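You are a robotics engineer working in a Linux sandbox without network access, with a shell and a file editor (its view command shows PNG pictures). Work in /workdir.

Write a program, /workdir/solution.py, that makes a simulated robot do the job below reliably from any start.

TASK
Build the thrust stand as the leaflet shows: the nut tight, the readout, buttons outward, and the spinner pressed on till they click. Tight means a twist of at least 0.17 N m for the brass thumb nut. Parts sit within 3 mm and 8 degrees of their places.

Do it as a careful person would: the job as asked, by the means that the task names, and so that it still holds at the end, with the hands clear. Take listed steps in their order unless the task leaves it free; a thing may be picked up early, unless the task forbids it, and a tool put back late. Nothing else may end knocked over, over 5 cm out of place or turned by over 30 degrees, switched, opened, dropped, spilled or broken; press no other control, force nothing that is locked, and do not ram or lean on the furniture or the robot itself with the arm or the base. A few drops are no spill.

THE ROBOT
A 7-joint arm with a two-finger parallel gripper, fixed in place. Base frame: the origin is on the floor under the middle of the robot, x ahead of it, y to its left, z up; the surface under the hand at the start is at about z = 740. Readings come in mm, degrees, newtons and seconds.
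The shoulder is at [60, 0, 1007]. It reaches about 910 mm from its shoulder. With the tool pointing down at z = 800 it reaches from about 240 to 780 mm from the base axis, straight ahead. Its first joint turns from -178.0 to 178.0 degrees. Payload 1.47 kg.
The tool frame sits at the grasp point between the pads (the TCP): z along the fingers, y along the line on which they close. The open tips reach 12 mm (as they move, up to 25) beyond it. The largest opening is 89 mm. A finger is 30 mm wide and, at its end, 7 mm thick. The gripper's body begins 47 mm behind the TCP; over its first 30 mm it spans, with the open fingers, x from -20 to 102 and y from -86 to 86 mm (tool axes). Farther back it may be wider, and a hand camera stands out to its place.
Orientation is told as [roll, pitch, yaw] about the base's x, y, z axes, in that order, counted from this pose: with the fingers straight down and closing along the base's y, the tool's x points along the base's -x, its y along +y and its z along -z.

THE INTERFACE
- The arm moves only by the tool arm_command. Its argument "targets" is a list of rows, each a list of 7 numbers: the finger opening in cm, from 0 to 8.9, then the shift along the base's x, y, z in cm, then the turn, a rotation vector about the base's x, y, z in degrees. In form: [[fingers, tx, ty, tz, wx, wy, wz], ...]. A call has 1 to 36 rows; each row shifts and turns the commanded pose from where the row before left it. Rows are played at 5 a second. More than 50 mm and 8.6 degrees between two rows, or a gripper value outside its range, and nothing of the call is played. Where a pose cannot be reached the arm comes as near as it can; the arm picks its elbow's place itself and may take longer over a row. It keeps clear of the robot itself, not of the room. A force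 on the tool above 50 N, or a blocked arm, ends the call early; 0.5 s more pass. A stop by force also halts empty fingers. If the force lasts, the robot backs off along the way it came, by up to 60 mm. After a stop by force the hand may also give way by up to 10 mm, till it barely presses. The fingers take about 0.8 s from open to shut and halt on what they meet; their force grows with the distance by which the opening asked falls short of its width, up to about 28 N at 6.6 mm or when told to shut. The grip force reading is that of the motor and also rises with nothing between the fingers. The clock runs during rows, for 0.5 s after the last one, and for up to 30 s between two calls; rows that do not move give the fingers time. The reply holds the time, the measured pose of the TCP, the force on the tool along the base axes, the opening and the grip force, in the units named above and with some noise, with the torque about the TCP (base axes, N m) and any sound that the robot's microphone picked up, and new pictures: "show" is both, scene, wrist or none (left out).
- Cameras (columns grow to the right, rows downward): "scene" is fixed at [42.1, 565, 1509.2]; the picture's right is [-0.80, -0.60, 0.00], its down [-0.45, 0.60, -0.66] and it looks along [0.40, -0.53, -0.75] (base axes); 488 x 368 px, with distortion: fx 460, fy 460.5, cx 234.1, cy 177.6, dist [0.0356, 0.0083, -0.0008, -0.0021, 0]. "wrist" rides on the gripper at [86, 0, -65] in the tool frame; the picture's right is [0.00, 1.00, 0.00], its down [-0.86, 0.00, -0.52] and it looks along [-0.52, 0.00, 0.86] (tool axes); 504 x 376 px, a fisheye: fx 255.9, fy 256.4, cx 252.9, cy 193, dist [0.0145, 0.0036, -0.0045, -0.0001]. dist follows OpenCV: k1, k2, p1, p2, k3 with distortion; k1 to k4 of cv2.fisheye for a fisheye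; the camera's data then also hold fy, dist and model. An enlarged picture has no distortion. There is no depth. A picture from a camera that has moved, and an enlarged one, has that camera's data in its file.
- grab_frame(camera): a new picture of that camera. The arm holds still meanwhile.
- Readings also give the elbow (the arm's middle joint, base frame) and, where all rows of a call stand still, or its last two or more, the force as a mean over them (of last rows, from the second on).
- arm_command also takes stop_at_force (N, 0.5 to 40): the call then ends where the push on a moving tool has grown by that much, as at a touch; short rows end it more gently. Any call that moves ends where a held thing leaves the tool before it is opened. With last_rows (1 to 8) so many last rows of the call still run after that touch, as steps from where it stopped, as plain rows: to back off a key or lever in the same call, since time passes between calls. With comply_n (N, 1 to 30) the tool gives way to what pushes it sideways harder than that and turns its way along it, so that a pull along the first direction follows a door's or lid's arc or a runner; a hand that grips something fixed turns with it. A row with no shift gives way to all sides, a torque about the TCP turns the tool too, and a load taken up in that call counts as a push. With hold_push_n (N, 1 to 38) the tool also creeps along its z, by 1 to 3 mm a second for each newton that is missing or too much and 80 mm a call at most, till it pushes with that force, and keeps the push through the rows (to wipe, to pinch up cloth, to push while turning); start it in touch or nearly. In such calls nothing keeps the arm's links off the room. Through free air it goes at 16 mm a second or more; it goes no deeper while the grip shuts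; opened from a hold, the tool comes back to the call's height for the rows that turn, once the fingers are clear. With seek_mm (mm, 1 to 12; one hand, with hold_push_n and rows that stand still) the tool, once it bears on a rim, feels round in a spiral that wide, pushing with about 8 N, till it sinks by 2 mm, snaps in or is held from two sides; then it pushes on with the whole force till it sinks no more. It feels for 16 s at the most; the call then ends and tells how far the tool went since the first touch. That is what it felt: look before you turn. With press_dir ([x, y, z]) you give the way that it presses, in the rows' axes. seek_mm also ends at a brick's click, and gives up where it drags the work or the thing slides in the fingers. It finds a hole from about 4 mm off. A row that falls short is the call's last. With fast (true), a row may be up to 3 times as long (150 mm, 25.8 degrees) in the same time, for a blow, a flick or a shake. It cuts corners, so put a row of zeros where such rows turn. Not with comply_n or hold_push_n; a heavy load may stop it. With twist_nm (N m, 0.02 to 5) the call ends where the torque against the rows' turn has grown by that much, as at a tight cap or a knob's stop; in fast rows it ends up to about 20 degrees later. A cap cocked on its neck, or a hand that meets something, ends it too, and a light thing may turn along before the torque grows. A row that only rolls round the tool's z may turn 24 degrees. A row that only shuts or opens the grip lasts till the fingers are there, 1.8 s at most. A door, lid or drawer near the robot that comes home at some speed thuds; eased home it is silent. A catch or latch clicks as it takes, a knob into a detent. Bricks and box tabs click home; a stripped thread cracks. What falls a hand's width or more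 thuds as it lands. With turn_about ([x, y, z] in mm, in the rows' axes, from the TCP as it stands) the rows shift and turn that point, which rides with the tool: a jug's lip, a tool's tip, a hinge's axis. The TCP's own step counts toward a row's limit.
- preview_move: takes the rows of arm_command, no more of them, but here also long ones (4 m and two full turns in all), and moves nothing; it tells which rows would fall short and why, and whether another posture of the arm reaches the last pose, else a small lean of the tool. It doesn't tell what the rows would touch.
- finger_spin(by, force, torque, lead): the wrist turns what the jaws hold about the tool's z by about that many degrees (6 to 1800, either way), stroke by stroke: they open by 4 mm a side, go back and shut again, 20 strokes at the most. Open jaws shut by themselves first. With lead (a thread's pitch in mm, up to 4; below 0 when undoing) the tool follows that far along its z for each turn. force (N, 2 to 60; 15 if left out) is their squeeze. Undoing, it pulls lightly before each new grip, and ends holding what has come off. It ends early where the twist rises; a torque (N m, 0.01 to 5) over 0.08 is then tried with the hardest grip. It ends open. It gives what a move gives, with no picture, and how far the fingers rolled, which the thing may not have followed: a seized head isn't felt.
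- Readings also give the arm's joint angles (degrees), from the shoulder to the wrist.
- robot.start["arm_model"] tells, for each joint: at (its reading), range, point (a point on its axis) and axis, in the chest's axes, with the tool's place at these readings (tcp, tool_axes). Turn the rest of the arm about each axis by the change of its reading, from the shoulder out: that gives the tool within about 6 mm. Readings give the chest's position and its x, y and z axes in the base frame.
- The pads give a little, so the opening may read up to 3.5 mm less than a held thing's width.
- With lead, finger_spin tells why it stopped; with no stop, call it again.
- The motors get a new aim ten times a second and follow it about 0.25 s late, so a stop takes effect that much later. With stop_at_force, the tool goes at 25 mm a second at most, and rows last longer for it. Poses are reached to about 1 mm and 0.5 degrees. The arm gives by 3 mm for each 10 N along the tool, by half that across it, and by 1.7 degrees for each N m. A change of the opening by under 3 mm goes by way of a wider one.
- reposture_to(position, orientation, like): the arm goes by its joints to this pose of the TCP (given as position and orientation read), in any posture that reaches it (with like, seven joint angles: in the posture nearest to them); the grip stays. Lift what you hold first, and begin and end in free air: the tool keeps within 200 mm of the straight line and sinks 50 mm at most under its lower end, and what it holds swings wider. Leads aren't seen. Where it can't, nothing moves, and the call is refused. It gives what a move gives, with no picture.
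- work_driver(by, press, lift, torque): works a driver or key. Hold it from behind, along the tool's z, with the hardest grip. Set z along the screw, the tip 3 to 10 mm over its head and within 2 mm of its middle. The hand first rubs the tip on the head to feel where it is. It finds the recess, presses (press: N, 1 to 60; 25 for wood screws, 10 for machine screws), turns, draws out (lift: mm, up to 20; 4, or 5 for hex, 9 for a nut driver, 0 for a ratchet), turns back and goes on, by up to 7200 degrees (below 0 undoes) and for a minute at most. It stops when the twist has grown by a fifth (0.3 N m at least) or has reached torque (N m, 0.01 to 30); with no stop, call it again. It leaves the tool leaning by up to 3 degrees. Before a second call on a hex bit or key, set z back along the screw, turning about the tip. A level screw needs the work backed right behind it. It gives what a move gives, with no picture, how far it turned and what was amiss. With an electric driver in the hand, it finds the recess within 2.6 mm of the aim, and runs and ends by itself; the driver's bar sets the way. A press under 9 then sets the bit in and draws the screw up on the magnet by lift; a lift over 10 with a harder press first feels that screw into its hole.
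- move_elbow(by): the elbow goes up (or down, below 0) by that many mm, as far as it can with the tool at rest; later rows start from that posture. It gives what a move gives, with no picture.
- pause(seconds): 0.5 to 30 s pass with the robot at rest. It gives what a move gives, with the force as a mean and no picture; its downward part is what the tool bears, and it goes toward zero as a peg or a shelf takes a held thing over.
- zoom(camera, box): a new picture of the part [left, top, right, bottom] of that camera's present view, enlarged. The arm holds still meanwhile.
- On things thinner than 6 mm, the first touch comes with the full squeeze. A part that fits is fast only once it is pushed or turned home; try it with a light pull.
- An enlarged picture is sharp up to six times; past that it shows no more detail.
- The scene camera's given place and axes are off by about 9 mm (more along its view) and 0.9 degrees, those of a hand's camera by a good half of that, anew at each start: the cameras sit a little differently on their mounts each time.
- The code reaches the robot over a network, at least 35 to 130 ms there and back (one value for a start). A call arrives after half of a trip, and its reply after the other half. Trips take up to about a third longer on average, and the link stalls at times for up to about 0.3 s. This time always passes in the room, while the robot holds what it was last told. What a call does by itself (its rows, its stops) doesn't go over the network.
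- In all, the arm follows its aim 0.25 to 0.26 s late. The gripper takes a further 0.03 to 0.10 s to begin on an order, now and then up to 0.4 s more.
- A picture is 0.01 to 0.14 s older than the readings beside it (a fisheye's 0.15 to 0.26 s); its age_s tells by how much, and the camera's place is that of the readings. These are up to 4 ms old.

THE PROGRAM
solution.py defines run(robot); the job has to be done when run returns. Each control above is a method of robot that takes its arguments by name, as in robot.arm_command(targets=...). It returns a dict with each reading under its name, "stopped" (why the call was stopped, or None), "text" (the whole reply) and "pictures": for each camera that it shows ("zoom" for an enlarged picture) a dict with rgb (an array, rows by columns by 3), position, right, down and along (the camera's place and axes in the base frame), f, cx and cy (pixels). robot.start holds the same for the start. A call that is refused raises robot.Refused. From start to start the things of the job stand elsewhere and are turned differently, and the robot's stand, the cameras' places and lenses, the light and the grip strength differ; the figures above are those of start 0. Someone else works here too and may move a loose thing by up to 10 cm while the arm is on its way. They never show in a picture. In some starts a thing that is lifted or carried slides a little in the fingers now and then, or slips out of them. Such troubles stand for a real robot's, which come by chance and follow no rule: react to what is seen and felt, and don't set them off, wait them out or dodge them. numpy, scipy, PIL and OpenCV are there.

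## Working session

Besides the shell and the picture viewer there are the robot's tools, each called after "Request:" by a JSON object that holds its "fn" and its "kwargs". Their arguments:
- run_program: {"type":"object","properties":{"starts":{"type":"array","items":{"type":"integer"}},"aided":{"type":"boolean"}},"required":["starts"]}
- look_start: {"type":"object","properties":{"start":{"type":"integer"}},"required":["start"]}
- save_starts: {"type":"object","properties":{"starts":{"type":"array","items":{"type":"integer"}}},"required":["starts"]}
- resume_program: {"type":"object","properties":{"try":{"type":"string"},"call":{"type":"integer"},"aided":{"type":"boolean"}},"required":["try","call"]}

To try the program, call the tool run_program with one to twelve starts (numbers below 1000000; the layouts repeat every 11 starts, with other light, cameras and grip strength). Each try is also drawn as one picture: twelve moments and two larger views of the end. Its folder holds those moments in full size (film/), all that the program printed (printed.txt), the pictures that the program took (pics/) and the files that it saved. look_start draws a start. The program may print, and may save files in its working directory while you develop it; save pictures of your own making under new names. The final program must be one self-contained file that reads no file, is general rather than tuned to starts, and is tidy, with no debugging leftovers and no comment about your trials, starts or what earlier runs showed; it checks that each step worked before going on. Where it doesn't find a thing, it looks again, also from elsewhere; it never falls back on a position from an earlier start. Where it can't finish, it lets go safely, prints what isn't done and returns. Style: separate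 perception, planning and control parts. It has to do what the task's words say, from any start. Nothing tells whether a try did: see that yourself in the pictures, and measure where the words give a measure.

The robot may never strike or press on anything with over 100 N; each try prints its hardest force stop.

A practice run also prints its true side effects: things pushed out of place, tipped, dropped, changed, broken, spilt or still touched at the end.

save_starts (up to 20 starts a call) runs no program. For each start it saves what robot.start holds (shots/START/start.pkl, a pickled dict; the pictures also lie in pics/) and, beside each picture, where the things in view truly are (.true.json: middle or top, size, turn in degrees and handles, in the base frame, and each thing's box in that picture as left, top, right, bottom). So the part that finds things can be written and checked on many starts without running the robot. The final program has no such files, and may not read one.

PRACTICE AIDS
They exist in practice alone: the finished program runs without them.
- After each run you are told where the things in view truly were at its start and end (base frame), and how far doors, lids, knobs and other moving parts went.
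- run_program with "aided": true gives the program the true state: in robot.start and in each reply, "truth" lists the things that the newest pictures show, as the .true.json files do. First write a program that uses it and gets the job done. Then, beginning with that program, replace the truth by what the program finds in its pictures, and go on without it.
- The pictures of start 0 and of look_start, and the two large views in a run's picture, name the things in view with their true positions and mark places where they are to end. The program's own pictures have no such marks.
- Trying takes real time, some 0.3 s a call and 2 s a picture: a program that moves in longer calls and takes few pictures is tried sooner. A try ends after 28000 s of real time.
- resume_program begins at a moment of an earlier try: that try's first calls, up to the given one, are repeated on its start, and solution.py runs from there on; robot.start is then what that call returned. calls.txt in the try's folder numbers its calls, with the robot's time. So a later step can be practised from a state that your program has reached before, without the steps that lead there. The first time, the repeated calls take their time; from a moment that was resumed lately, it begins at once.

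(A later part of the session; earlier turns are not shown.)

```bash
cd /workdir; cat src/c_kit.py
```

```text
TABLE_HEIGHT = 740.0
BASE_THICKNESS = 15.2
BOARD_THICKNESS = 8.0
BOARD_SIZE = (520.0, 280.0)
LEAFLET_LEAN = 28.0
CLUTTER_HEIGHT = 50.0


def base_shape():
    shape = Shape(2.5)
    shape.box(0, 0, 169.0, 119.1, 0, 15.2, corner=3)
    shape.edges, shape.curved = [edge for edge in shape.edges if edge[2] > 1], []
    shape.paint([(x, y, 15.2) for x, y in product((-72, 50, 72), (-20, 10, 45))], Z, "blue")
    shape.box(-20, -34, 60.2, 38.1, 15.2, 17.1)
    shape.paint([(x, y, 17.1) for x, y in product((-44, -20, 4), (-46, -22))], Z, "black")
    shape.box(-32, 22, 39.7, 25.7, 15.2, 27.8, corner=1)
    shape.edges = [edge for edge in shape.edges if edge[11] >= 0]
    shape.paint([(x, y, 27.8) for x, y in product((-47, -30), (14, 30))], Z, "light")
    for x in (-38, -2):
        shape.lathe(x, -34, [(2, 17.1), (2, 25.5), (1.25, 26.8)], rims=(-1,))
    shape.curved = []
    shape.lathe(-40, 22, [(3, 27.8), (3, 60), (2.1, 61)])
    shape.lathe(-21, 22, [(2, 27.8), (2, 35), (1.2, 36.3)], rims=(-1,))
    shape.lathe(24, 22, [(4.4, 23), (4, 27.1)], rims=(-1,))
    return shape.done()


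def readout_shape():
    shape = Shape(1.5)
    shape.box(0, 0, 60.1, 38.1, 0, 20, "yellow", corner=3)
    shape.mark(lifted(rectangle(0, 5, 48, 18), 20.3), Z)
    shape.paint([(-18, 5, 20.3), (-10, 9, 20.3), (-10, 1, 20.3)], Z, "light")
    shape.paint([(x, y, 20) for x, y in product((-26.5, 0, 26.5), (-14, 16.5))], Z, "yellow")
    shape.paint([(x, y, 0) for x, y in product((-25, -10, 10, 25), (-11, 5, 11))], -Z, "yellow")
    shape.mark(lifted(circle(-14, -11, 3.9), 20.5), Z, "red")
    shape.mark(lifted(circle(14, -11, 3.9), 20.5), Z, "black")
    return shape.done()


def cell_shape():
    shape = Shape(1.5)
    shape.box(0, 0, 86, 22, 0, 20, corner=0.3)
    shape.box(32, 0, 10, 10, 20, 30.2)
    shape.mark(lifted(rectangle(7, 0, 21.6, 19), 20.8), Z, "light")
    for (x, radius), (z, normal) in product(((-32, 3.3), (-13, 2.35)), ((20, Z), (0, -Z))):
        shape.mark(lifted(circle(x, 0, radius, 12), z), normal)
    for side in (1, -1):
        for x in (1, 13):
            disc = circle(x, 10, 5.5)
            shape.mark(np.c_[disc[:, 0], np.full(len(disc), 11 * side), disc[:, 1]], side * Y, "black")
    return shape.done()


def nut_shape():
    shape = Shape(1.5)
    shape.lathe(0, 0, [(11.8, 4), (11.8, 14.3), (11.5, 15)], "yellow")
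    shape.lathe(0, 0, [(7, 0), (7, 4)], rims=(0,))
    for z, normal in ((15, Z), (0, -Z)):
        shape.mark(lifted(circle(0, 0, 3.2), z), normal)
    for z, normal in ((15, Z), (4, -Z)):
        shape.paint(lifted(circle(0, 0, 9, 8), z), normal, "yellow")
    return shape.done()


def post_shape():
    shape = Shape(1.5)
    shape.box(0, 0, 21.9, 21.9, 0, 60, "red", corner=0.5)
    shape.box(0, 0, 10, 10, 60, 69)
    shape.mark(lifted(rectangle(0, 0, 10.7, 10.7), 0), -Z)
    for z, normal in ((60, Z), (0, -Z)):
        shape.paint(lifted(rectangle(0, 0, 16, 16), z), normal, "red")
    return shape.done()


def motor_shape():
    shape = Shape(1.5)
    shape.box(0, 0, 30, 30, 0, 13.7, "black")
    shape.lathe(0, 0, [(14, 18), (14, 32), (14, 34.5), (12.9, 37.1)], rims=(1, -1))
    shape.lathe(0, 0, [(2.5, 37.1), (2.5, 54.8), (1.6, 56)], rims=(-1,))
    for angle in range(0, 360, 90):
        shape.mark(lifted(circle(*(9.6 * facing(angle + 45))[:2], 2.35, 10), 37.3), Z)
        shape.paint(9 * facing(angle) + 37.1 * Z, Z, "orange")
    for angle in range(0, 360, 30):
        shape.paint(14 * facing(angle) + 34 * Z, facing(angle), "orange")
    return shape.done()


def propeller_shape():
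    shape = Shape(2.0)
    shape.lathe(0, 0, [(7.4, 0), (7.4, 10)], "green")
    shape.mark(lifted(circle(0, 0, 2.75), 10), Z)
    chords = np.array([(7, 3.6), (15, 5.3), (25, 7.7), (35, 8.3), (45, 7.8), (55, 5.9), (63, 2.4)])
    for blade in (1, -1):
        for side in (1, -1):
            line = np.c_[blade * chords[:, 0], blade * side * chords[:, 1], 5.1 + 0.35 * side * chords[:, 1]]
            for a, b in zip(line, line[1:]):
                shape.edge(a, b, Z, -Z)
        shape.paint([(blade * x, 0, 5.1) for x in (18, 30, 42, 54)], Z, "green")
    shape.bulk += [box_planes((x, 0, 5.1), size) for x, size in ((-41, (45, 17, 6)), (0, (40, 12, 5)), (41, (45, 17, 6)))]
    return shape.done()


def spinner_shape():
    shape = Shape(1.0)
    heights = np.linspace(0, 0.99, 12) ** 0.7
    dome = [(10 * np.sqrt(1 - h * h), 9 + 16 * h) for h in heights]
    shape.lathe(0, 0, [(9.8, 0), (10, 7.9)] + dome, "light", rims=(0, 1))
    shape.paint(lifted(circle(0, 0, 4, 4), 23.5), Z, "light")
    return shape.done()


def board_shape():
    """The work board, with its origin in the middle of its top."""
    shape = Shape(8.0)
    shape.box(0, 0, *BOARD_SIZE, -BOARD_THICKNESS, 0)
    return shape.done()


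def leaflet_shape():
    """The leaning leaflet, with its origin on the table under the middle of its front edge."""
    shape = Shape(6.0)
    face = pose(turn(X * (90 - LEAFLET_LEAN)), (0, 0, 1))
    normal = face[:3, 2]
    shape.mark(apply(face, lifted(rectangle(0, 148.5, 420, 297), 0)), normal)
    shape.mark(apply(face, lifted(rectangle(0, 139, 400, 260), 0)), normal)
    shape.mark(apply(face, lifted(rectangle(100, 46, 98, 68), 0)), normal)
    lines = [(-200, 96, 200, 96), (-200, 183, 200, 183), (0, 9, 0, 269), (-100, 96, -100, 269), (100, 96, 100, 269)]
    for x0, y0, x1, y1 in lines:
        shape.edge(*apply(face, [(x0, y0, 0), (x1, y1, 0)]), normal, normal)
    shape.paint(apply(face, [(x, y, 0) for x, y in product((-180, -30, 25, 175), (30, 70))]), normal, "light")
    shape.paint(apply(face, [(x, y, 0) for x, y in product((58, 142), (18, 74))]), normal, "blue")
    planes = box_planes((0, 97, 132), (420, 194, 266))
    shape.solids.append(np.r_[planes, [np.r_[normal, normal @ face[:3, 3]]]])
    return shape.done()


@dataclass(frozen=True, eq=False)
class Hold:
    """Two faces of a part that the pads can take.

    It has their normal, their distance, a spot between them, and how far past that the fingertips reach.
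    """
    axis: np.ndarray
    width: float
    spot: tuple
    depth: float
    cost: float = 0.0


@dataclass(frozen=True, eq=False)
class Part:
    """A part of the kit. Its frame has the origin in the middle of its foot, and z up as fitted.

    Its seat is at place in the frame of parent, or of the base; it goes on from entry above that, with the
    force push. turns is how many ways round it fits, 0 for any. rests are the directions that can be on top
    when it lies loose, and stands those on which it may be put down.
    """
    name: str
    shape: Shape
    colour: str
    parent: object
    place: tuple
    entry: float
    push: float
    turns: int
    rests: tuple
    stands: tuple
    holds: tuple
    clicks: bool = False
    thread: float = 0.0


def round_holds(width, spot, depth):
    return tuple(Hold(facing(angle), width, spot, depth) for angle in range(0, 180, 30))


BASE, BOARD, LEAFLET = base_shape(), board_shape(), leaflet_shape()
READOUT = Part("readout", readout_shape(), "yellow", None, (-20, -34, 17.5), entry=9.5, push=25, turns=1,
               rests=(Z, Y, -Y, X, -X, -Z), stands=(Z, Y, -Y), clicks=True,
               holds=(Hold(Y, 38, (0, 0, 11), 6), Hold(X, 60, (0, 0, 11), 6, 10), Hold(Z, 20, (0, 12, 10), 5, 20)))
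CELL = Part("load cell", cell_shape(), "", None, (-8, 22, 28), entry=33, push=10, turns=1,
            rests=(Z, Y, -Y, -Z, X, -X), stands=(Z, Y, -Y, X, -X),
            holds=(Hold(Y, 22, (-24, 0, 11), 6), Hold(Y, 22, (-14, 0, 11), 6, 5), Hold(Y, 22, (0, 0, 11), 6, 10),
                   Hold(Y, 22, (20, 0, 11), 6, 25), Hold(X, 86, (0, 0, 10), 6, 30), Hold(Z, 20, (-24, 0, 10), 6, 20)))
NUT = Part("thumb nut", nut_shape(), "yellow", None, (-40, 22, 48), entry=13, push=4, turns=0,
           rests=(Z, -Z, X), stands=(Z, X), thread=6.0,
           holds=round_holds(24, (0, 0, 9), 5) + (Hold(Z, 15, (0, 0, 7.5), 6, 20),))
POST = Part("motor post", post_shape(), "red", CELL, (32, 0, 20), entry=11, push=10, turns=4,
            rests=(Z, X), stands=(Z,),
            holds=tuple(Hold(axis, 22, (0, 0, z), 10, cost) for axis in (X, Y) for z, cost in ((45, 0), (28, 8))))
MOTOR = Part("motor", motor_shape(), "orange", POST, (0, 0, 60), entry=10, push=10, turns=4,
             rests=(Z, X), stands=(Z,),
             holds=tuple(Hold(axis, width, (0, 0, z), depth, cost) for axis in (X, Y)
                         for width, z, depth, cost in ((30, 8, 4.5, 0), (28, 27, 7, 12))))
PROPELLER = Part("propeller", propeller_shape(), "green", MOTOR, (0, 0, 37.7), entry=18.5, push=6, turns=2,
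                 rests=(Z,), stands=(Z,), holds=(Hold(Y, 14.8, (0, 0, 6), 4),))
SPINNER = Part("spinner", spinner_shape(), "", MOTOR, (0, 0, 48.2), entry=8, push=25, turns=0,
               rests=(Z, X), stands=(Z,), clicks=True, holds=round_holds(20, (0, 0, 7), 4.5))
STEPS = (READOUT, CELL, NUT, POST, MOTOR, PROPELLER, SPINNER)
SLIDING_FORCE = 9.0
NUT_PITCH = 1.0
NUT_TORQUE = 0.26

MAX_OPENING = 89.0
CAMERA_TILT = 31.15
CAMERA_IN_TOOL = pose(turn(-Y * CAMERA_TILT) @ turn(Z * 90), (86.3, 0, -64.45))


def tip_reach(opening):
    """How far the fingertips reach beyond the TCP; the fingers swing on links 55 mm long."""
    return 12 + np.sqrt(55 ** 2 - (opening / 2 - 9) ** 2) - 42.04


def finger_boxes(opening):
    """The fingers as (middle, size) boxes in the tool's frame."""
    tip = tip_reach(opening)
    sections = [(30, 0, 7, tip - 17, tip), (30, 0, 14, tip - 28, tip - 17), (38, 1, 24, tip - 48, tip - 28),
                (40, 4, 42, -47, tip - 48)]
    return [((0, side * (opening / 2 + (inner + outer) / 2), (back + front) / 2), (width, outer - inner, front - back))
            for width, inner, outer, back, front in sections for side in (1, -1)]


@cache
def fingers_shape(opening):
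    """The fingers, a little enlarged, as something that hides what lies behind it."""
    shape = Shape(50.0)
    for (x, y, z), (length, width, height) in finger_boxes(opening):
        shape.box(x, y, length + 2, width + 2, z - height / 2 - 1, z + height / 2 + 1)
    return shape.done()


BODY_BOXES = [((0, 0, -74), (40, 172, 54)), ((0, 0, -114), (80, 120, 74)), ((83, 0, -74), (42, 40, 54)),
              ((65, 0, -120), (60, 40, 60))]
LINK_RADIUS = 62.0


def box_surface(middle, size, spacing):
    lines = [np.linspace(-0.5, 0.5, 1 + int(np.ceil(length / spacing))) for length in size]
    points = np.array(list(product(*lines)))
    return middle + size * points[np.abs(points).max(1) == 0.5]


@cache
def hand_points(opening):
    """Points on the hand in the tool's frame, and the room that each of them needs."""
    fingers = finger_boxes(opening)
    groups = [(fingers[:4], 5, 0.0), (fingers[4:], 10, 2.0), (BODY_BOXES, 18, 4.0)]
    sets = [(box_surface(middle, np.array(size), spacing), room) for boxes, spacing, room in groups
            for middle, size in boxes]
    return np.concatenate([points for points, _ in sets]), np.concatenate([[room] * len(p) for p, room in sets])
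```

```bash
cd /workdir; sed -n 1,300p src/d_see.py
```

```text
# ======================================================================================================
# Perception
# ======================================================================================================

def ramp(value, zero, one):
    return np.clip((value - zero) / (one - zero), 0, 1)


def colour_maps(rgb):
    """For each of COLOURS, how much each pixel is of that colour, from 0 to 1."""
    hue, saturation, value = cv2.split(cv2.cvtColor(cv2.GaussianBlur(rgb, (0, 0), 0.7) / 255, cv2.COLOR_RGB2HSV))

    def near(middle, width, paleness=0.35):
        vivid = ramp(saturation, paleness, 1.4 * paleness) * ramp(value, 0.08, 0.16)
        return ramp(np.abs(wrapped(hue - middle)), width + 5, width) * vivid

    return np.stack([near(45, 10), near(28, 10), near(-2, 12), near(105, 30), near(212, 18, 0.23),
                     ramp(value, 0.33, 0.23), ramp(saturation, 0.35, 0.25) * ramp(value, 0.3, 0.45)])


def unhidden(eye, points, blockers):
    """Which points can be seen from eye past the (shape, pose) pairs of blockers."""
    seen = np.ones(len(points), bool)
    rays = points - eye
    lengths = (rays * rays).sum(1)
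    for shape, frame in blockers:
        offset = apply(frame, shape.middle) - eye
        nearest = rays * np.clip(rays @ offset / lengths, 0, 1)[:, None] - offset
        close = seen & ((nearest * nearest).sum(1) < shape.radius ** 2)
        if close.any():
            local = inverse(frame)
            seen[close] = ~shape.hides(apply(local, eye), apply(local, points[close]))
    return seen


@dataclass
class Rig:
    """The true wrist camera as seen from the place that the robot gives for it."""
    correction: np.ndarray = field(default_factory=pose)


def given_tool(picture):
    """The tool's pose as it follows from the place that the robot gives for a wrist picture."""
    axes = Rotation.from_matrix(np.c_[picture["right"], picture["down"], picture["along"]]).as_matrix()
    return pose(axes, picture["position"]) @ inverse(CAMERA_IN_TOOL)


class View:
    """One enlarged picture of the wrist camera."""

    def __init__(self, picture, rig, opening):
        self.rgb = picture["rgb"].astype(np.float32)
        self.f, self.centre = picture["f"], np.array([picture["cx"], picture["cy"]])
        self.tool, self.rig = given_tool(picture), rig
        self.given = self.tool @ CAMERA_IN_TOOL
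        self.size = np.array(self.rgb.shape[1::-1])
        self.fingers = fingers_shape(round(opening))
        self._cache = {}

    @property
    def frame(self):
        return self.given @ self.rig.correction

    @property
    def eye(self):
        return self.frame[:3, 3]

    def _cached(self, key, make):
        if key not in self._cache:
            self._cache[key] = make()
        return self._cache[key]

    def project(self, points):
        """Pixels and depths of points."""
        local = apply(inverse(self.frame), points)
        depth = np.maximum(local[..., 2], 1.0)
        return local[..., :2] / depth[..., None] * self.f + self.centre, depth

    def sample(self, image, points, shifts):
        """The values of an image of this view at points, a row for each shift of them."""
        frame = self.frame
        points, shifts = (np.float32(some @ frame[:3, :3]) for some in (points - frame[:3, 3], shifts))
        x, y, depth = (shifts[:, None, axis] + points[:, axis] for axis in range(3))
        scale = np.float32(self.f) / np.maximum(depth, 1)
        return cv2.remap(image, x * scale + float(self.centre[0]), y * scale + float(self.centre[1]), cv2.INTER_LINEAR)

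    def rays(self, pixels):
        flat = (np.asarray(pixels, float) - self.centre) / self.f
        return unit(np.concatenate([flat, np.ones_like(flat[..., :1])], -1) @ self.frame[:3, :3].T)

    def on_level(self, pixels, z):
        """Where the rays of pixels meet the level z."""
        rays = self.rays(pixels)
        return self.eye + rays * ((z - self.eye[2]) / np.minimum(rays[..., 2:], -1e-3))

    def scale(self, point):
        """Pixels for each mm at a point."""
        return self.f / float(self.project(point)[1])

    def inside(self, pixels):
        return ((pixels > 3) & (pixels < self.size - 4)).all(-1)

    def sees(self, points, blockers=()):
        """Which points are in the picture and behind neither the fingers nor a (shape, pose) of blockers."""
        points = np.atleast_2d(points)
        pixels = self.project(points)[0]
        seen = self.inside(pixels)
        if np.any(seen):
            seen[seen] = unhidden(self.eye, points[seen], [(self.fingers, self.tool)] + list(blockers))
        return seen

    def blurred(self, sigma):
        sigma = round(sigma, 1)
        return self._cached(("blurred", sigma), lambda: cv2.GaussianBlur(self.rgb, (0, 0), sigma))

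    @property
    def colours(self):
        return self._cached("colours", lambda: colour_maps(self.rgb))

    def edge_field(self, sigma):
        """Thin edges, spread by sigma pixels: their strength, and their doubled direction as a vector."""
        sigma = 1.3 ** round(np.log(max(sigma, 0.9)) / np.log(1.3))
        thin = self._cached("edges", self._thin_edges)
        return self._cached(("field", sigma), lambda: cv2.GaussianBlur(thin, (0, 0), sigma) * (2.5 * sigma))

    def corners(self, sigma):
        """How strongly edges of more than one direction meet within about sigma pixels."""
        field = cv2.GaussianBlur(self._cached("edges", self._thin_edges), (0, 0), sigma) * sigma
        return field[..., 0] - np.hypot(field[..., 1], field[..., 2])

    def _thin_edges(self):
        image = self.blurred(1.0)
        dx, dy = (cv2.Sobel(image, cv2.CV_32F, *order, scale=1 / 8) for order in ((1, 0), (0, 1)))
        xx, yy, xy = (dx * dx).sum(2), (dy * dy).sum(2), (dx * dy).sum(2)
        angle = np.arctan2(2 * xy, xx - yy) / 2
        slope = np.sqrt(np.hypot(xx - yy, 2 * xy))
        columns, rows = np.meshgrid(*(np.arange(n, dtype=np.float32) for n in self.size))
        ahead, astern = (cv2.remap(slope, columns + s * np.cos(angle), rows + s * np.sin(angle), cv2.INTER_LINEAR)
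                         for s in (1, -1))
        strength = ramp(slope, 2.5, 9) * (slope >= ahead) * (slope > astern)
        return np.dstack([strength, strength * np.cos(2 * angle), strength * np.sin(2 * angle)]).astype(np.float32)


def agreement(shape, frame, views, blur, shifts=np.zeros((1, 3)), samples=90, blockers=()):
    """How well the views show a shape at a pose, from 0 to 1, for each shift of that pose.

    blur is how far, in mm, an edge may lie from where it is expected.
    """
    edge_sum, edge_count = np.zeros(len(shifts)), 0
    colour_sum, colour_count = np.zeros((len(COLOURS), len(shifts))), np.zeros((len(COLOURS), 1))
    middle = apply(frame, shape.middle)
    for view in views:
        eye = apply(inverse(frame), view.eye)
        (points, tangents), (spots, kinds) = shape.outline(eye, samples), shape.colours(eye)
        points, tangents, spots = apply(frame, points), tangents @ frame[:3, :3].T, apply(frame, spots)
        edges_seen, spots_seen = np.split(view.sees(np.r_[points, spots], blockers), [len(points)])
        if edges_seen.any():
            points, tangents = points[edges_seen], tangents[edges_seen]
            u, v = unit(view.project(points + 0.1 * tangents)[0] - view.project(points)[0]).T.astype(np.float32)
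            found = view.sample(view.edge_field(blur * view.scale(middle)), points, shifts)
            edge_sum += np.clip(found[..., 1] * (v * v - u * u) - found[..., 2] * (2 * u * v), 0, 1).sum(1)
            edge_count += len(points)
        for kind in np.unique(kinds[spots_seen]):
            these = spots[spots_seen & (kinds == kind)]
            colour_sum[kind] += view.sample(view.colours[kind], these, shifts).sum(1)
            colour_count[kind] += len(these)
    weight = np.minimum(colour_count, 6)
    shares = 0.1 + 0.9 * colour_sum / np.maximum(colour_count, 1)
    colour = np.exp((weight * np.log(shares)).sum(0) / (weight.sum() + 1))
    return edge_sum / (edge_count + 0.15 * samples) * colour ** 0.7


def match_edges(shape, frame, view, reach, blockers=()):
    """Finds the picture's edges within about reach mm of a shape's outline.

    Gives the outline's points, the normals of the planes through the eye and the edges found, the points'
    distances from those planes, and weights.
    """
    points, tangents = shape.outline(apply(inverse(frame), view.eye))
    points, tangents = apply(frame, points), tangents @ frame[:3, :3].T
    seen = view.sees(points, blockers)
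    if not seen.any():
        return np.zeros((0, 3)), np.zeros((0, 3)), np.zeros(0), np.zeros(0)
    points, tangents = points[seen], tangents[seen]
    pixels, depth = view.project(points)
    along = unit(view.project(points + 0.1 * tangents)[0] - pixels)
    across = along[:, ::-1] * (-1, 1)
    step = max(0.5, reach * view.f / np.median(depth) / 10)
    steps = np.arange(-12, 13)
    profile = 0
    for aside in (-2, 0, 2):
        at = (pixels + aside * step * along)[:, None] + step * steps[:, None] * across[:, None]
        at = at.astype(np.float32)
        profile = profile + cv2.remap(view.blurred(max(0.6, 0.7 * step)), at[..., 0], at[..., 1], cv2.INTER_LINEAR,
                                      borderMode=cv2.BORDER_REPLICATE) / 3
    slope = np.linalg.norm(profile[:, 2:] - profile[:, :-2], axis=2)
    before, here, after = slope[:, :-2], slope[:, 1:-1], slope[:, 2:]
    merit = np.sqrt(here) * (here >= after) * (here > before) * np.exp(-0.5 * (steps[2:-2] / 6) ** 2)
    best = (np.arange(len(points)), merit.argmax(1))
    fraction = 0.5 * (before - after)[best] / np.minimum((before - 2 * here + after)[best], -1e-6)
    found = pixels + (step * (steps[2:-2][best[1]] + np.clip(fraction, -1, 1)))[:, None] * across
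    normals = unit(np.cross(view.rays(found), view.rays(found + along)))
    return points, normals, ((points - view.eye) * normals).sum(1), ramp(here[best], 4, 20) * (merit[best] > 0)


def _motion_rows(points, normals, frame):
    """How the distances grow as the points shift along, and turn about, the axes of a frame."""
    axes = frame[:3, :3]
    return np.c_[normals @ axes, np.radians(np.cross(points - frame[:3, 3], normals)) @ axes]


def _robust_step(rows, distances, weights, reach, stiffness, so_far):
    """The least-squares step that passes over stray edges, with springs that resist the whole way so far."""
    step = np.zeros(rows.shape[1])
    for spread in (0.6, 0.45, 0.3, 0.25, 0.25):
        kept = weights / (1 + ((distances + rows @ step) / (spread * reach)) ** 2) ** 2
        normal = rows.T @ (rows * kept[:, None]) + np.diag(stiffness + 0.05)
        step = -np.linalg.solve(normal, rows.T @ (kept * distances) + stiffness * so_far)
    return step


SURE = 0.55
FAR = 30.0
UNKNOWN_HEADROOM = 290.0
LOOSE_HEADROOM = 88.0
CARRY_HEADROOM = 44.0
GROUND_ALLOWANCE = 3.5
FREE = np.zeros(6)
LEVEL = np.array([0, 0, 0, 1e4, 1e4, 0])
SLIDING = np.array([0, 0, 1e4, 1e4, 1e4, 0])


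def refine(shape, frame, views, reaches, stiffness=FREE, axes=np.eye(3), blockers=()):
    """Moves a pose till the shape's outline lies on the edges of the views; stiffness is along axes."""
    so_far = np.zeros(6)
    for reach in reaches:
        pivot = pose(axes, apply(frame, shape.middle))
        matches = [match_edges(shape, frame, view, reach, blockers) for view in views]
        points, normals, distances, weights = (np.concatenate(column) for column in zip(*matches))
        step = _robust_step(_motion_rows(points, normals, pivot), distances, weights, reach, stiffness, so_far)
        frame = nudged(pivot, step) @ inverse(pivot) @ frame
        so_far += step
    return frame


def grid(reach, step, heights=(0,)):
    line = np.arange(-round(reach / step), round(reach / step) + 1) * step
    return np.array([(x, y, z) for x in line for y in line for z in heights], float)


def best_shift(shape, frame, views, blur, shifts, blockers=()):
    """The best agreement among shifts of a pose, and that pose."""
    scores = agreement(shape, frame, views, blur, shifts, blockers=blockers)
    return float(scores.max()), shifted(frame, shifts[scores.argmax()])


def ranked(results):
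    return sorted(results, key=lambda result: -result[0])


def quality(shape, frame, views, blockers=(), blur=0.6):
    """The agreement of a fitted pose, with its edges held to about half a millimetre."""
    return float(agreement(shape, frame, views, blur, samples=250, blockers=blockers)[0])


def turned_about(frame, pivot, rotation):
    return pose(rotation, pivot - rotation @ pivot) @ frame


def calibrate(rig, base, views):
    """Corrects the camera's mount from views of the level base, and gives the base's pose."""
    fits = []
    for view in views:
        shifts = grid(15, 1.5) @ view.frame[:3, :3].T
        fit = best_shift(BASE, base, [view], 2.0, shifts)[1]
        fits.append(refine(BASE, fit, [view], (4, 3, 2, 1.5, 1.2), np.array([0, 0, 0, 1, 1, 1.0])))
    for reach in (1.5, 1.2, 0.8, 0.8):
        matches = []
        for view, fit in zip(views, fits):
            points, normals, _, weights = match_edges(BASE, fit, view, reach)
            matches.append((apply(inverse(fit), points), normals @ view.frame[:3, :3], weights))
        for spread in (12, 4, reach):
            rows, distances = [], []
            for view, (points, normals, _) in zip(views, matches):
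                points, normals = apply(base, points), normals @ view.frame[:3, :3].T
                rows.append(np.c_[_motion_rows(points, normals, base), -_motion_rows(points, normals, view.frame)])
                distances.append(((points - view.eye) * normals).sum(1))
            weights = np.concatenate([match[2] for match in matches])
            step = _robust_step(np.vstack(rows), np.concatenate(distances), weights, spread,
                                np.r_[LEVEL, FREE], np.zeros(12))
            base, rig.correction = nudged(base, step[:6]), nudged(rig.correction, step[6:])
        fits = [base] * len(views)
    return turned_about(base, base[:3, 3], aligning(base[:3, 2], Z))


class Floor:
    """A level grid over all that the arm can reach, onto which pictures are laid."""
    STEP = 5.0

    def __init__(self, views, z, blockers=()):
```

```bash
cd /workdir; sed -n 300,600p src/d_see.py
```

```text
    def __init__(self, views, z, blockers=()):
        xs, ys = np.arange(100, 1100, self.STEP), np.arange(-900, 900, self.STEP)
        self.points = np.dstack(np.meshgrid(xs, ys, indexing="ij") + (np.full((len(xs), len(ys)), float(z)),))
        flat = self.points.reshape(-1, 3)
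        self.views = views
        self.seen = [view.sees(flat, blockers).reshape(self.points.shape[:2]) for view in views]
        self.pixels = [view.project(self.points)[0].astype(np.float32) for view in views]

    def mean(self, image_of):
        """The mean over the views of image_of(view, pixels for each mm)."""
        total = 0
        for view, seen, pixels in zip(self.views, self.seen, self.pixels):
            image = image_of(view, view.scale(view.on_level(view.size / 2, self.points[0, 0, 2])))
            total = total + seen * cv2.remap(image, pixels[..., 0], pixels[..., 1], cv2.INTER_LINEAR)
        return total / (np.sum(self.seen, 0) + 0.2)

    def colour(self, name, spread):
        index = COLOURS.index(name)
        return self.mean(lambda view, scale: cv2.GaussianBlur(view.colours[index], (0, 0), spread * scale))

    def peaks(self, scores, apart, least):
        """The points of the local maxima of scores, the highest first."""
        size = 2 * int(apart / self.STEP) + 1
        top = (scores >= cv2.dilate(scores, np.ones((size, size), np.uint8))) & (scores > least)
        return self.points[top][np.argsort(-scores[top])]


def nearest_views(views, point, count, blockers=()):
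    """Up to count views that show a point, those that show it best first."""
    around = point + grid(12, 12)
    merits = [(view.sees(around, blockers).mean() * view.scale(point), index) for index, view in enumerate(views)]
    return [views[index] for merit, index in ranked(merits)[:count] if merit > 0]


def find_base(views, table):
    """The pose of the base, found by its blue plate, or None."""
    floor, fits = Floor(views, table + 23), []
    for spot in floor.peaks(floor.colour("blue", 45), 100, 0.15)[:2]:
        near = nearest_views(views, spot, 4)
        starts = [pose(turn(Z * yaw), (spot[0], spot[1], table + BOARD_THICKNESS)) for yaw in range(0, 360, 6)]
        frame = ranked(best_shift(BASE, start, near, 4, grid(36, 4)) for start in starts)[0][1]
        frame = refine(BASE, frame, near, (9, 7, 5, 4), LEVEL)
        fits.append((quality(BASE, frame, near, blur=3), frame))
    fits = ranked(fits)
    return fits[0][1] if fits and fits[0][0] > 0.25 else None


def settle_flat(shape, frame, z, views, blockers):
    """The (quality, pose) of a big thing that stands level at a height, near a pose."""
    frame = shifted(frame, Z * (z - frame[2, 3]))
    turns = [turned_about(frame, apply(frame, shape.middle), turn(Z * yaw)) for yaw in (-2, -1, 0, 1, 2)]
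    frame = ranked(best_shift(shape, start, views, 2.5, grid(20, 2.5), blockers) for start in turns)[0][1]
    frame = refine(shape, frame, views, (5, 3, 2), SLIDING, blockers=blockers)
    return quality(shape, frame, views, blockers, blur=2), frame


def find_flat(shape, starts, views, reach, blockers):
    """The (quality, pose) of a big thing that stands level within reach of one of the starts."""
    results = ranked(best_shift(shape, start, views, 7, grid(reach, 9), blockers) for start in starts)
    return ranked(settle_flat(shape, frame, frame[2, 3], views, blockers) for _, frame in results[:3])[0]


def find_board(views, base):
    starts = [base @ pose(turn(Z * yaw)) for yaw in range(-12, 13, 3)]
    return find_flat(BOARD, starts, views, 90, [(BASE, base)])[1]


def find_leaflet(views, base):
    """The pose of the leaflet, which leans behind the board, or None."""
    places = product(range(-20, 21, 4), (-120, 0, 120))
    starts = [base @ pose(turn(Z * yaw), (x, 250, -BOARD_THICKNESS)) for yaw, x in places]
    score, frame = find_flat(LEAFLET, starts, views, 100, ())
    return frame if score > 0.2 else None


def find_clutter(views, table, blockers):
    """The points of the table that are covered by coloured things too big to be parts of the kit."""
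    floor = Floor(views, table + CLUTTER_HEIGHT / 2, blockers)
    cover = floor.mean(lambda view, _: view.colours[:COLOURS.index("blue")].max(0))
    discs = [cv2.getStructuringElement(cv2.MORPH_ELLIPSE, (size, size)) for size in (3, 13)]
    mask = cv2.morphologyEx((cover > 0.4).astype(np.uint8), cv2.MORPH_CLOSE, discs[0])
    for contour in cv2.findContours(mask, cv2.RETR_EXTERNAL, cv2.CHAIN_APPROX_SIMPLE)[0]:
        cv2.drawContours(mask, [contour], 0, 1, cv2.FILLED)
    points = floor.points[cv2.morphologyEx(mask, cv2.MORPH_OPEN, discs[1]) > 0]
    return cKDTree(points[:, :2]) if len(points) else None


def likely_spots(part, floor):
    """Where a part may lie, the likeliest first: by its colour, or by edges alone where it has none."""
    spread = 0.5 * part.shape.radius
    if part.colour:
        scores = floor.colour(part.colour, spread)
    else:
        scores = floor.mean(lambda view, scale: np.sqrt(np.abs(view.corners(max(spread * 0.7, 9) * scale))))
    return floor.peaks(scores, 20, 0.03)


def resting(shape, up, yaw, point):
    """The pose of a shape that lies with its direction up on top, its middle over a point of a surface."""
    rotation = turn(Z * yaw) @ aligning(up, Z)
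    middle = rotation @ shape.middle
    return pose(rotation, (point[0] - middle[0], point[1] - middle[1], point[2] - (shape.points @ up).min()))


def rest_of(part, frame):
    """The direction of the part, in its own frame, that would be on top if it lay level."""
    up = frame[2, :3]
    if part.turns == 0 and abs(up[2]) < 0.7:
        return unit(up * (1, 1, 0))
    return max((X, -X, Y, -Y, Z, -Z), key=lambda direction: direction @ up)


def levelled(part, frame):
    """The pose turned about the part's middle till it lies level."""
    return turned_about(frame, apply(frame, part.shape.middle), aligning(frame[:3, :3] @ rest_of(part, frame), Z))


def rough_poses(part, point, levels, views, reach, blockers, rests):
    """(Agreement, pose) of a part that rests on one of levels within reach of a point, the best first."""
    shape, results = part.shape, []
    blur = float(np.clip(shape.radius / 9, 1.5, 3))
    shifts = grid(reach, 1.3 * blur, np.subtract(levels, levels[0]))
    for up in rests:
        span = 360 if abs(up[2]) < 0.99 else 360 / part.turns if part.turns else 1
        for yaw in np.arange(0, span, 10 if shape.radius > 25 else 15):
            frame = resting(shape, up, yaw, (point[0], point[1], levels[0]))
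            results.append(best_shift(shape, frame, views, blur, shifts, blockers))
    return ranked(results)


def polish(part, frame, views, blockers, reaches=(3, 2, 1.3, 0.8, 0.8)):
    """Fits a part both level and freely, and gives the quality and pose of the one that the views bear out."""
    free = refine(part.shape, frame, views, reaches, blockers=blockers)
    level = refine(part.shape, levelled(part, free), views, reaches[1:], LEVEL, blockers=blockers)
    free_quality, level_quality = (quality(part.shape, fit, views, blockers) for fit in (free, level))
    return (free_quality, free) if free_quality > level_quality + 0.05 else (level_quality, level)


def exact_pose(part, rough, views, blockers):
    """The best (quality, pose) that grows out of rough poses when the part may also lie aslant."""
    shape, seeds, fits = part.shape, [], []
    for _, frame in rough:
        if len(seeds) < 4 and all(np.linalg.norm(turn_of(frame[:3, :3] @ s[:3, :3].T)) > 25 for s in seeds):
            seeds.append(frame)
    blur = float(np.clip(shape.radius / 15, 1, 1.5))
    shifts = grid(3.5 * blur, 1.2 * blur, np.arange(-3, 4) * 1.2 * blur)
    for seed in seeds:
        leans = [turned_about(seed, apply(seed, shape.middle), turn(lean)) for lean in grid(12, 12)]
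        fits.append(ranked(best_shift(shape, lean, views, blur, shifts, blockers) for lean in leans)[0])
    fits = ranked(fits)
    return ranked(polish(part, frame, views, blockers) for score, frame in fits if score > 0.75 * fits[0][0])[0]


@dataclass
class Scene:
    """What is known of the work place.

    places holds the poses of the parts that have been seen; headroom is the height over the table that
    the hand keeps on its way, for the sake of what has not been seen or has been moved since.
    """
    table: float = TABLE_HEIGHT
    base: np.ndarray = None
    board: np.ndarray = None
    leaflet: np.ndarray = None
    clutter: cKDTree = None
    headroom: float = UNKNOWN_HEADROOM
    places: dict = field(default_factory=dict)
    fitted: list = field(default_factory=list)

    def things(self, skip=None):
        """The (shape, pose) of all that stands on the board or the table."""
        things = [(part.shape, frame) for part, frame in self.places.items() if part is not skip]
        return [thing for thing in [(BASE, self.base), (LEAFLET, self.leaflet)] + things if thing[1] is not None]

    def middle(self, part):
        return apply(self.places[part], part.shape.middle)

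    def levels(self, part, point, radius):
        """The heights at which a part may rest within radius of a point."""
        if self.is_over_seat(part, point, 12) and point[2] > self.seats(part)[0][2, 3]:
            return list(self.seats(part)[0][2, 3] + np.arange(0, part.entry + 2, 4.0))
        levels, covered = [], False
        for shape, frame, top in ((BASE, self.base, BASE_THICKNESS), (BOARD, self.board, 0.0)):
            outside = np.max(np.abs(apply(inverse(frame), point) - shape.middle)[:2] - (shape.high - shape.middle)[:2])
            if outside < radius and not covered:
                levels.append(self.base[2, 3] + top)
            covered |= outside < -radius
        return levels + [self.table] * (not covered)

    def clearance(self, points, radii=0.0, skip=None):
        """The least room, up to FAR, between balls and all but the part skip.

        The table and the board count as a little farther off, since a light touch of them does no harm.
        """
        radii = np.broadcast_to(radii, len(points))
        least = min(FAR, (points[:, 2] - radii).min() - self.table + GROUND_ALLOWANCE)
        for shape, frame in self.things(skip) + [(BOARD, self.board)] * (self.board is not None):
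            local = apply(inverse(frame), points)
            near = np.maximum(shape.low - local, local - shape.high).max(1) < FAR + radii
            if near.any():
                room = (shape.distance(local[near]) - radii[near]).min()
                least = min(least, room + GROUND_ALLOWANCE * (shape is BOARD))
        above = points[:, 2] - radii - self.table - CLUTTER_HEIGHT
        low = above < FAR
        if self.clutter is not None and low.any():
            aside = self.clutter.query(points[low, :2], distance_upper_bound=FAR + LINK_RADIUS)[0] - radii[low]
            least = min(least, np.maximum(aside, above[low]).min())
        return float(least)

    def seats(self, part):
        """The poses at which a part sits right, on its parent as that was last seen."""
        carrier = self.base if part.parent is None else self.places[part.parent]
        rotation = carrier[:3, :3] if part.turns == 4 else self.base[:3, :3]
        count = part.turns or 12
        return [pose(rotation @ turn(Z * 360 * index / count), apply(carrier, part.place)) for index in range(count)]

    def is_over_seat(self, part, point, within):
        """Whether a point is over or under the middle of a part's seat, once that seat has been built."""
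        if part.parent is not None and part.parent not in self.fitted:
            return False
        return np.linalg.norm((apply(self.seats(part)[0], part.shape.middle) - point)[:2]) < within

    def misfit(self, part):
        """How far a part is from its seat: sideways, upward, and in degrees."""
        frame, seats = self.places[part], self.seats(part)
        offset = frame[:3, 3] - seats[0][:3, 3]
        angle = (min(np.linalg.norm(turn_of(frame[:3, :3] @ seat[:3, :3].T)) for seat in seats) if part.turns
                 else angle_between(frame[:3, 2], Z))
        return float(np.linalg.norm(offset[:2])), float(offset[2]), float(angle)

    def is_taken(self, point, skip):
        """Whether a known thing other than the part skip stands at a point."""
        if self.clutter is not None and self.clutter.query(point[:2])[0] < 10:
            return True
        return any(shape.distance(apply(inverse(frame), [point - 8 * Z]))[0] < 6
                   for shape, frame in self.things(skip) if shape is not BASE)


def sight_part(part, floor, scene, tried=()):
    """The (quality, pose) of the best match for a part in wide views, away from the points tried."""
    blockers = scene.things(part)
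    spots = [spot for spot in likely_spots(part, floor)
             if not scene.is_taken(spot, part) and all(np.linalg.norm((spot - point)[:2]) > 25 for point in tried)]
    best = (0.0, None)
    for spot in spots[:3 if part.colour else 8]:
        views = nearest_views(floor.views, spot, 3, blockers)
        best = ranked([best, fit_part(part, spot, 10 + 0.25 * part.shape.radius, views, scene, 0.75 * best[0])])[0]
        if best[0] > SURE:
            break
    return best


def fit_part(part, point, reach, views, scene, least=0.0):
    """The best (quality, pose) of a part that rests within reach of a point; it is tried upright first."""
    blockers, levels = scene.things(part), scene.levels(part, point, part.shape.radius + reach)
    best = (0.0, None)
    for rests in (part.rests[:1], part.rests[1:]):
        rough = rough_poses(part, point, levels, views, reach, blockers, rests)
        if rough and rough[0][0] > max(least, 0.75 * best[0], 0.12):
            fit = exact_pose(part, rough, views, blockers)
            best = fit if fit[0] > 1.1 * best[0] else best
        if best[0] > SURE:
            break
    return best


def held_pose(part, expected, view):
    """The (quality, pose) of a part between the pads, where it can only have slid or swung along them."""
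    shape, axes = part.shape, view.tool[:3, :3]
    pad = apply(view.tool, Z * 18)
    shifts = grid(12, 1.2)[:, [0, 2, 1]] @ axes.T
    swings = [turned_about(expected, pad, turn(axes[:, 1] * angle)) for angle in range(-30, 31, 3)]
    found = ranked(best_shift(shape, swing, [view], 1.0, shifts) for swing in swings)[0][1]
    stiffness = np.array([0.05, 0.5, 0.05, 0.5, 0.05, 0.5])
    fits = [refine(shape, start, [view], (2, 1.5, 1.5, 1.2, 1, 1), stiffness, axes) for start in (expected, found)]
    scores = [quality(shape, fit, [view], blur=0.4) for fit in fits]
    index = int(scores[1] > scores[0] + 0.04)
    return scores[index], fits[index]
```

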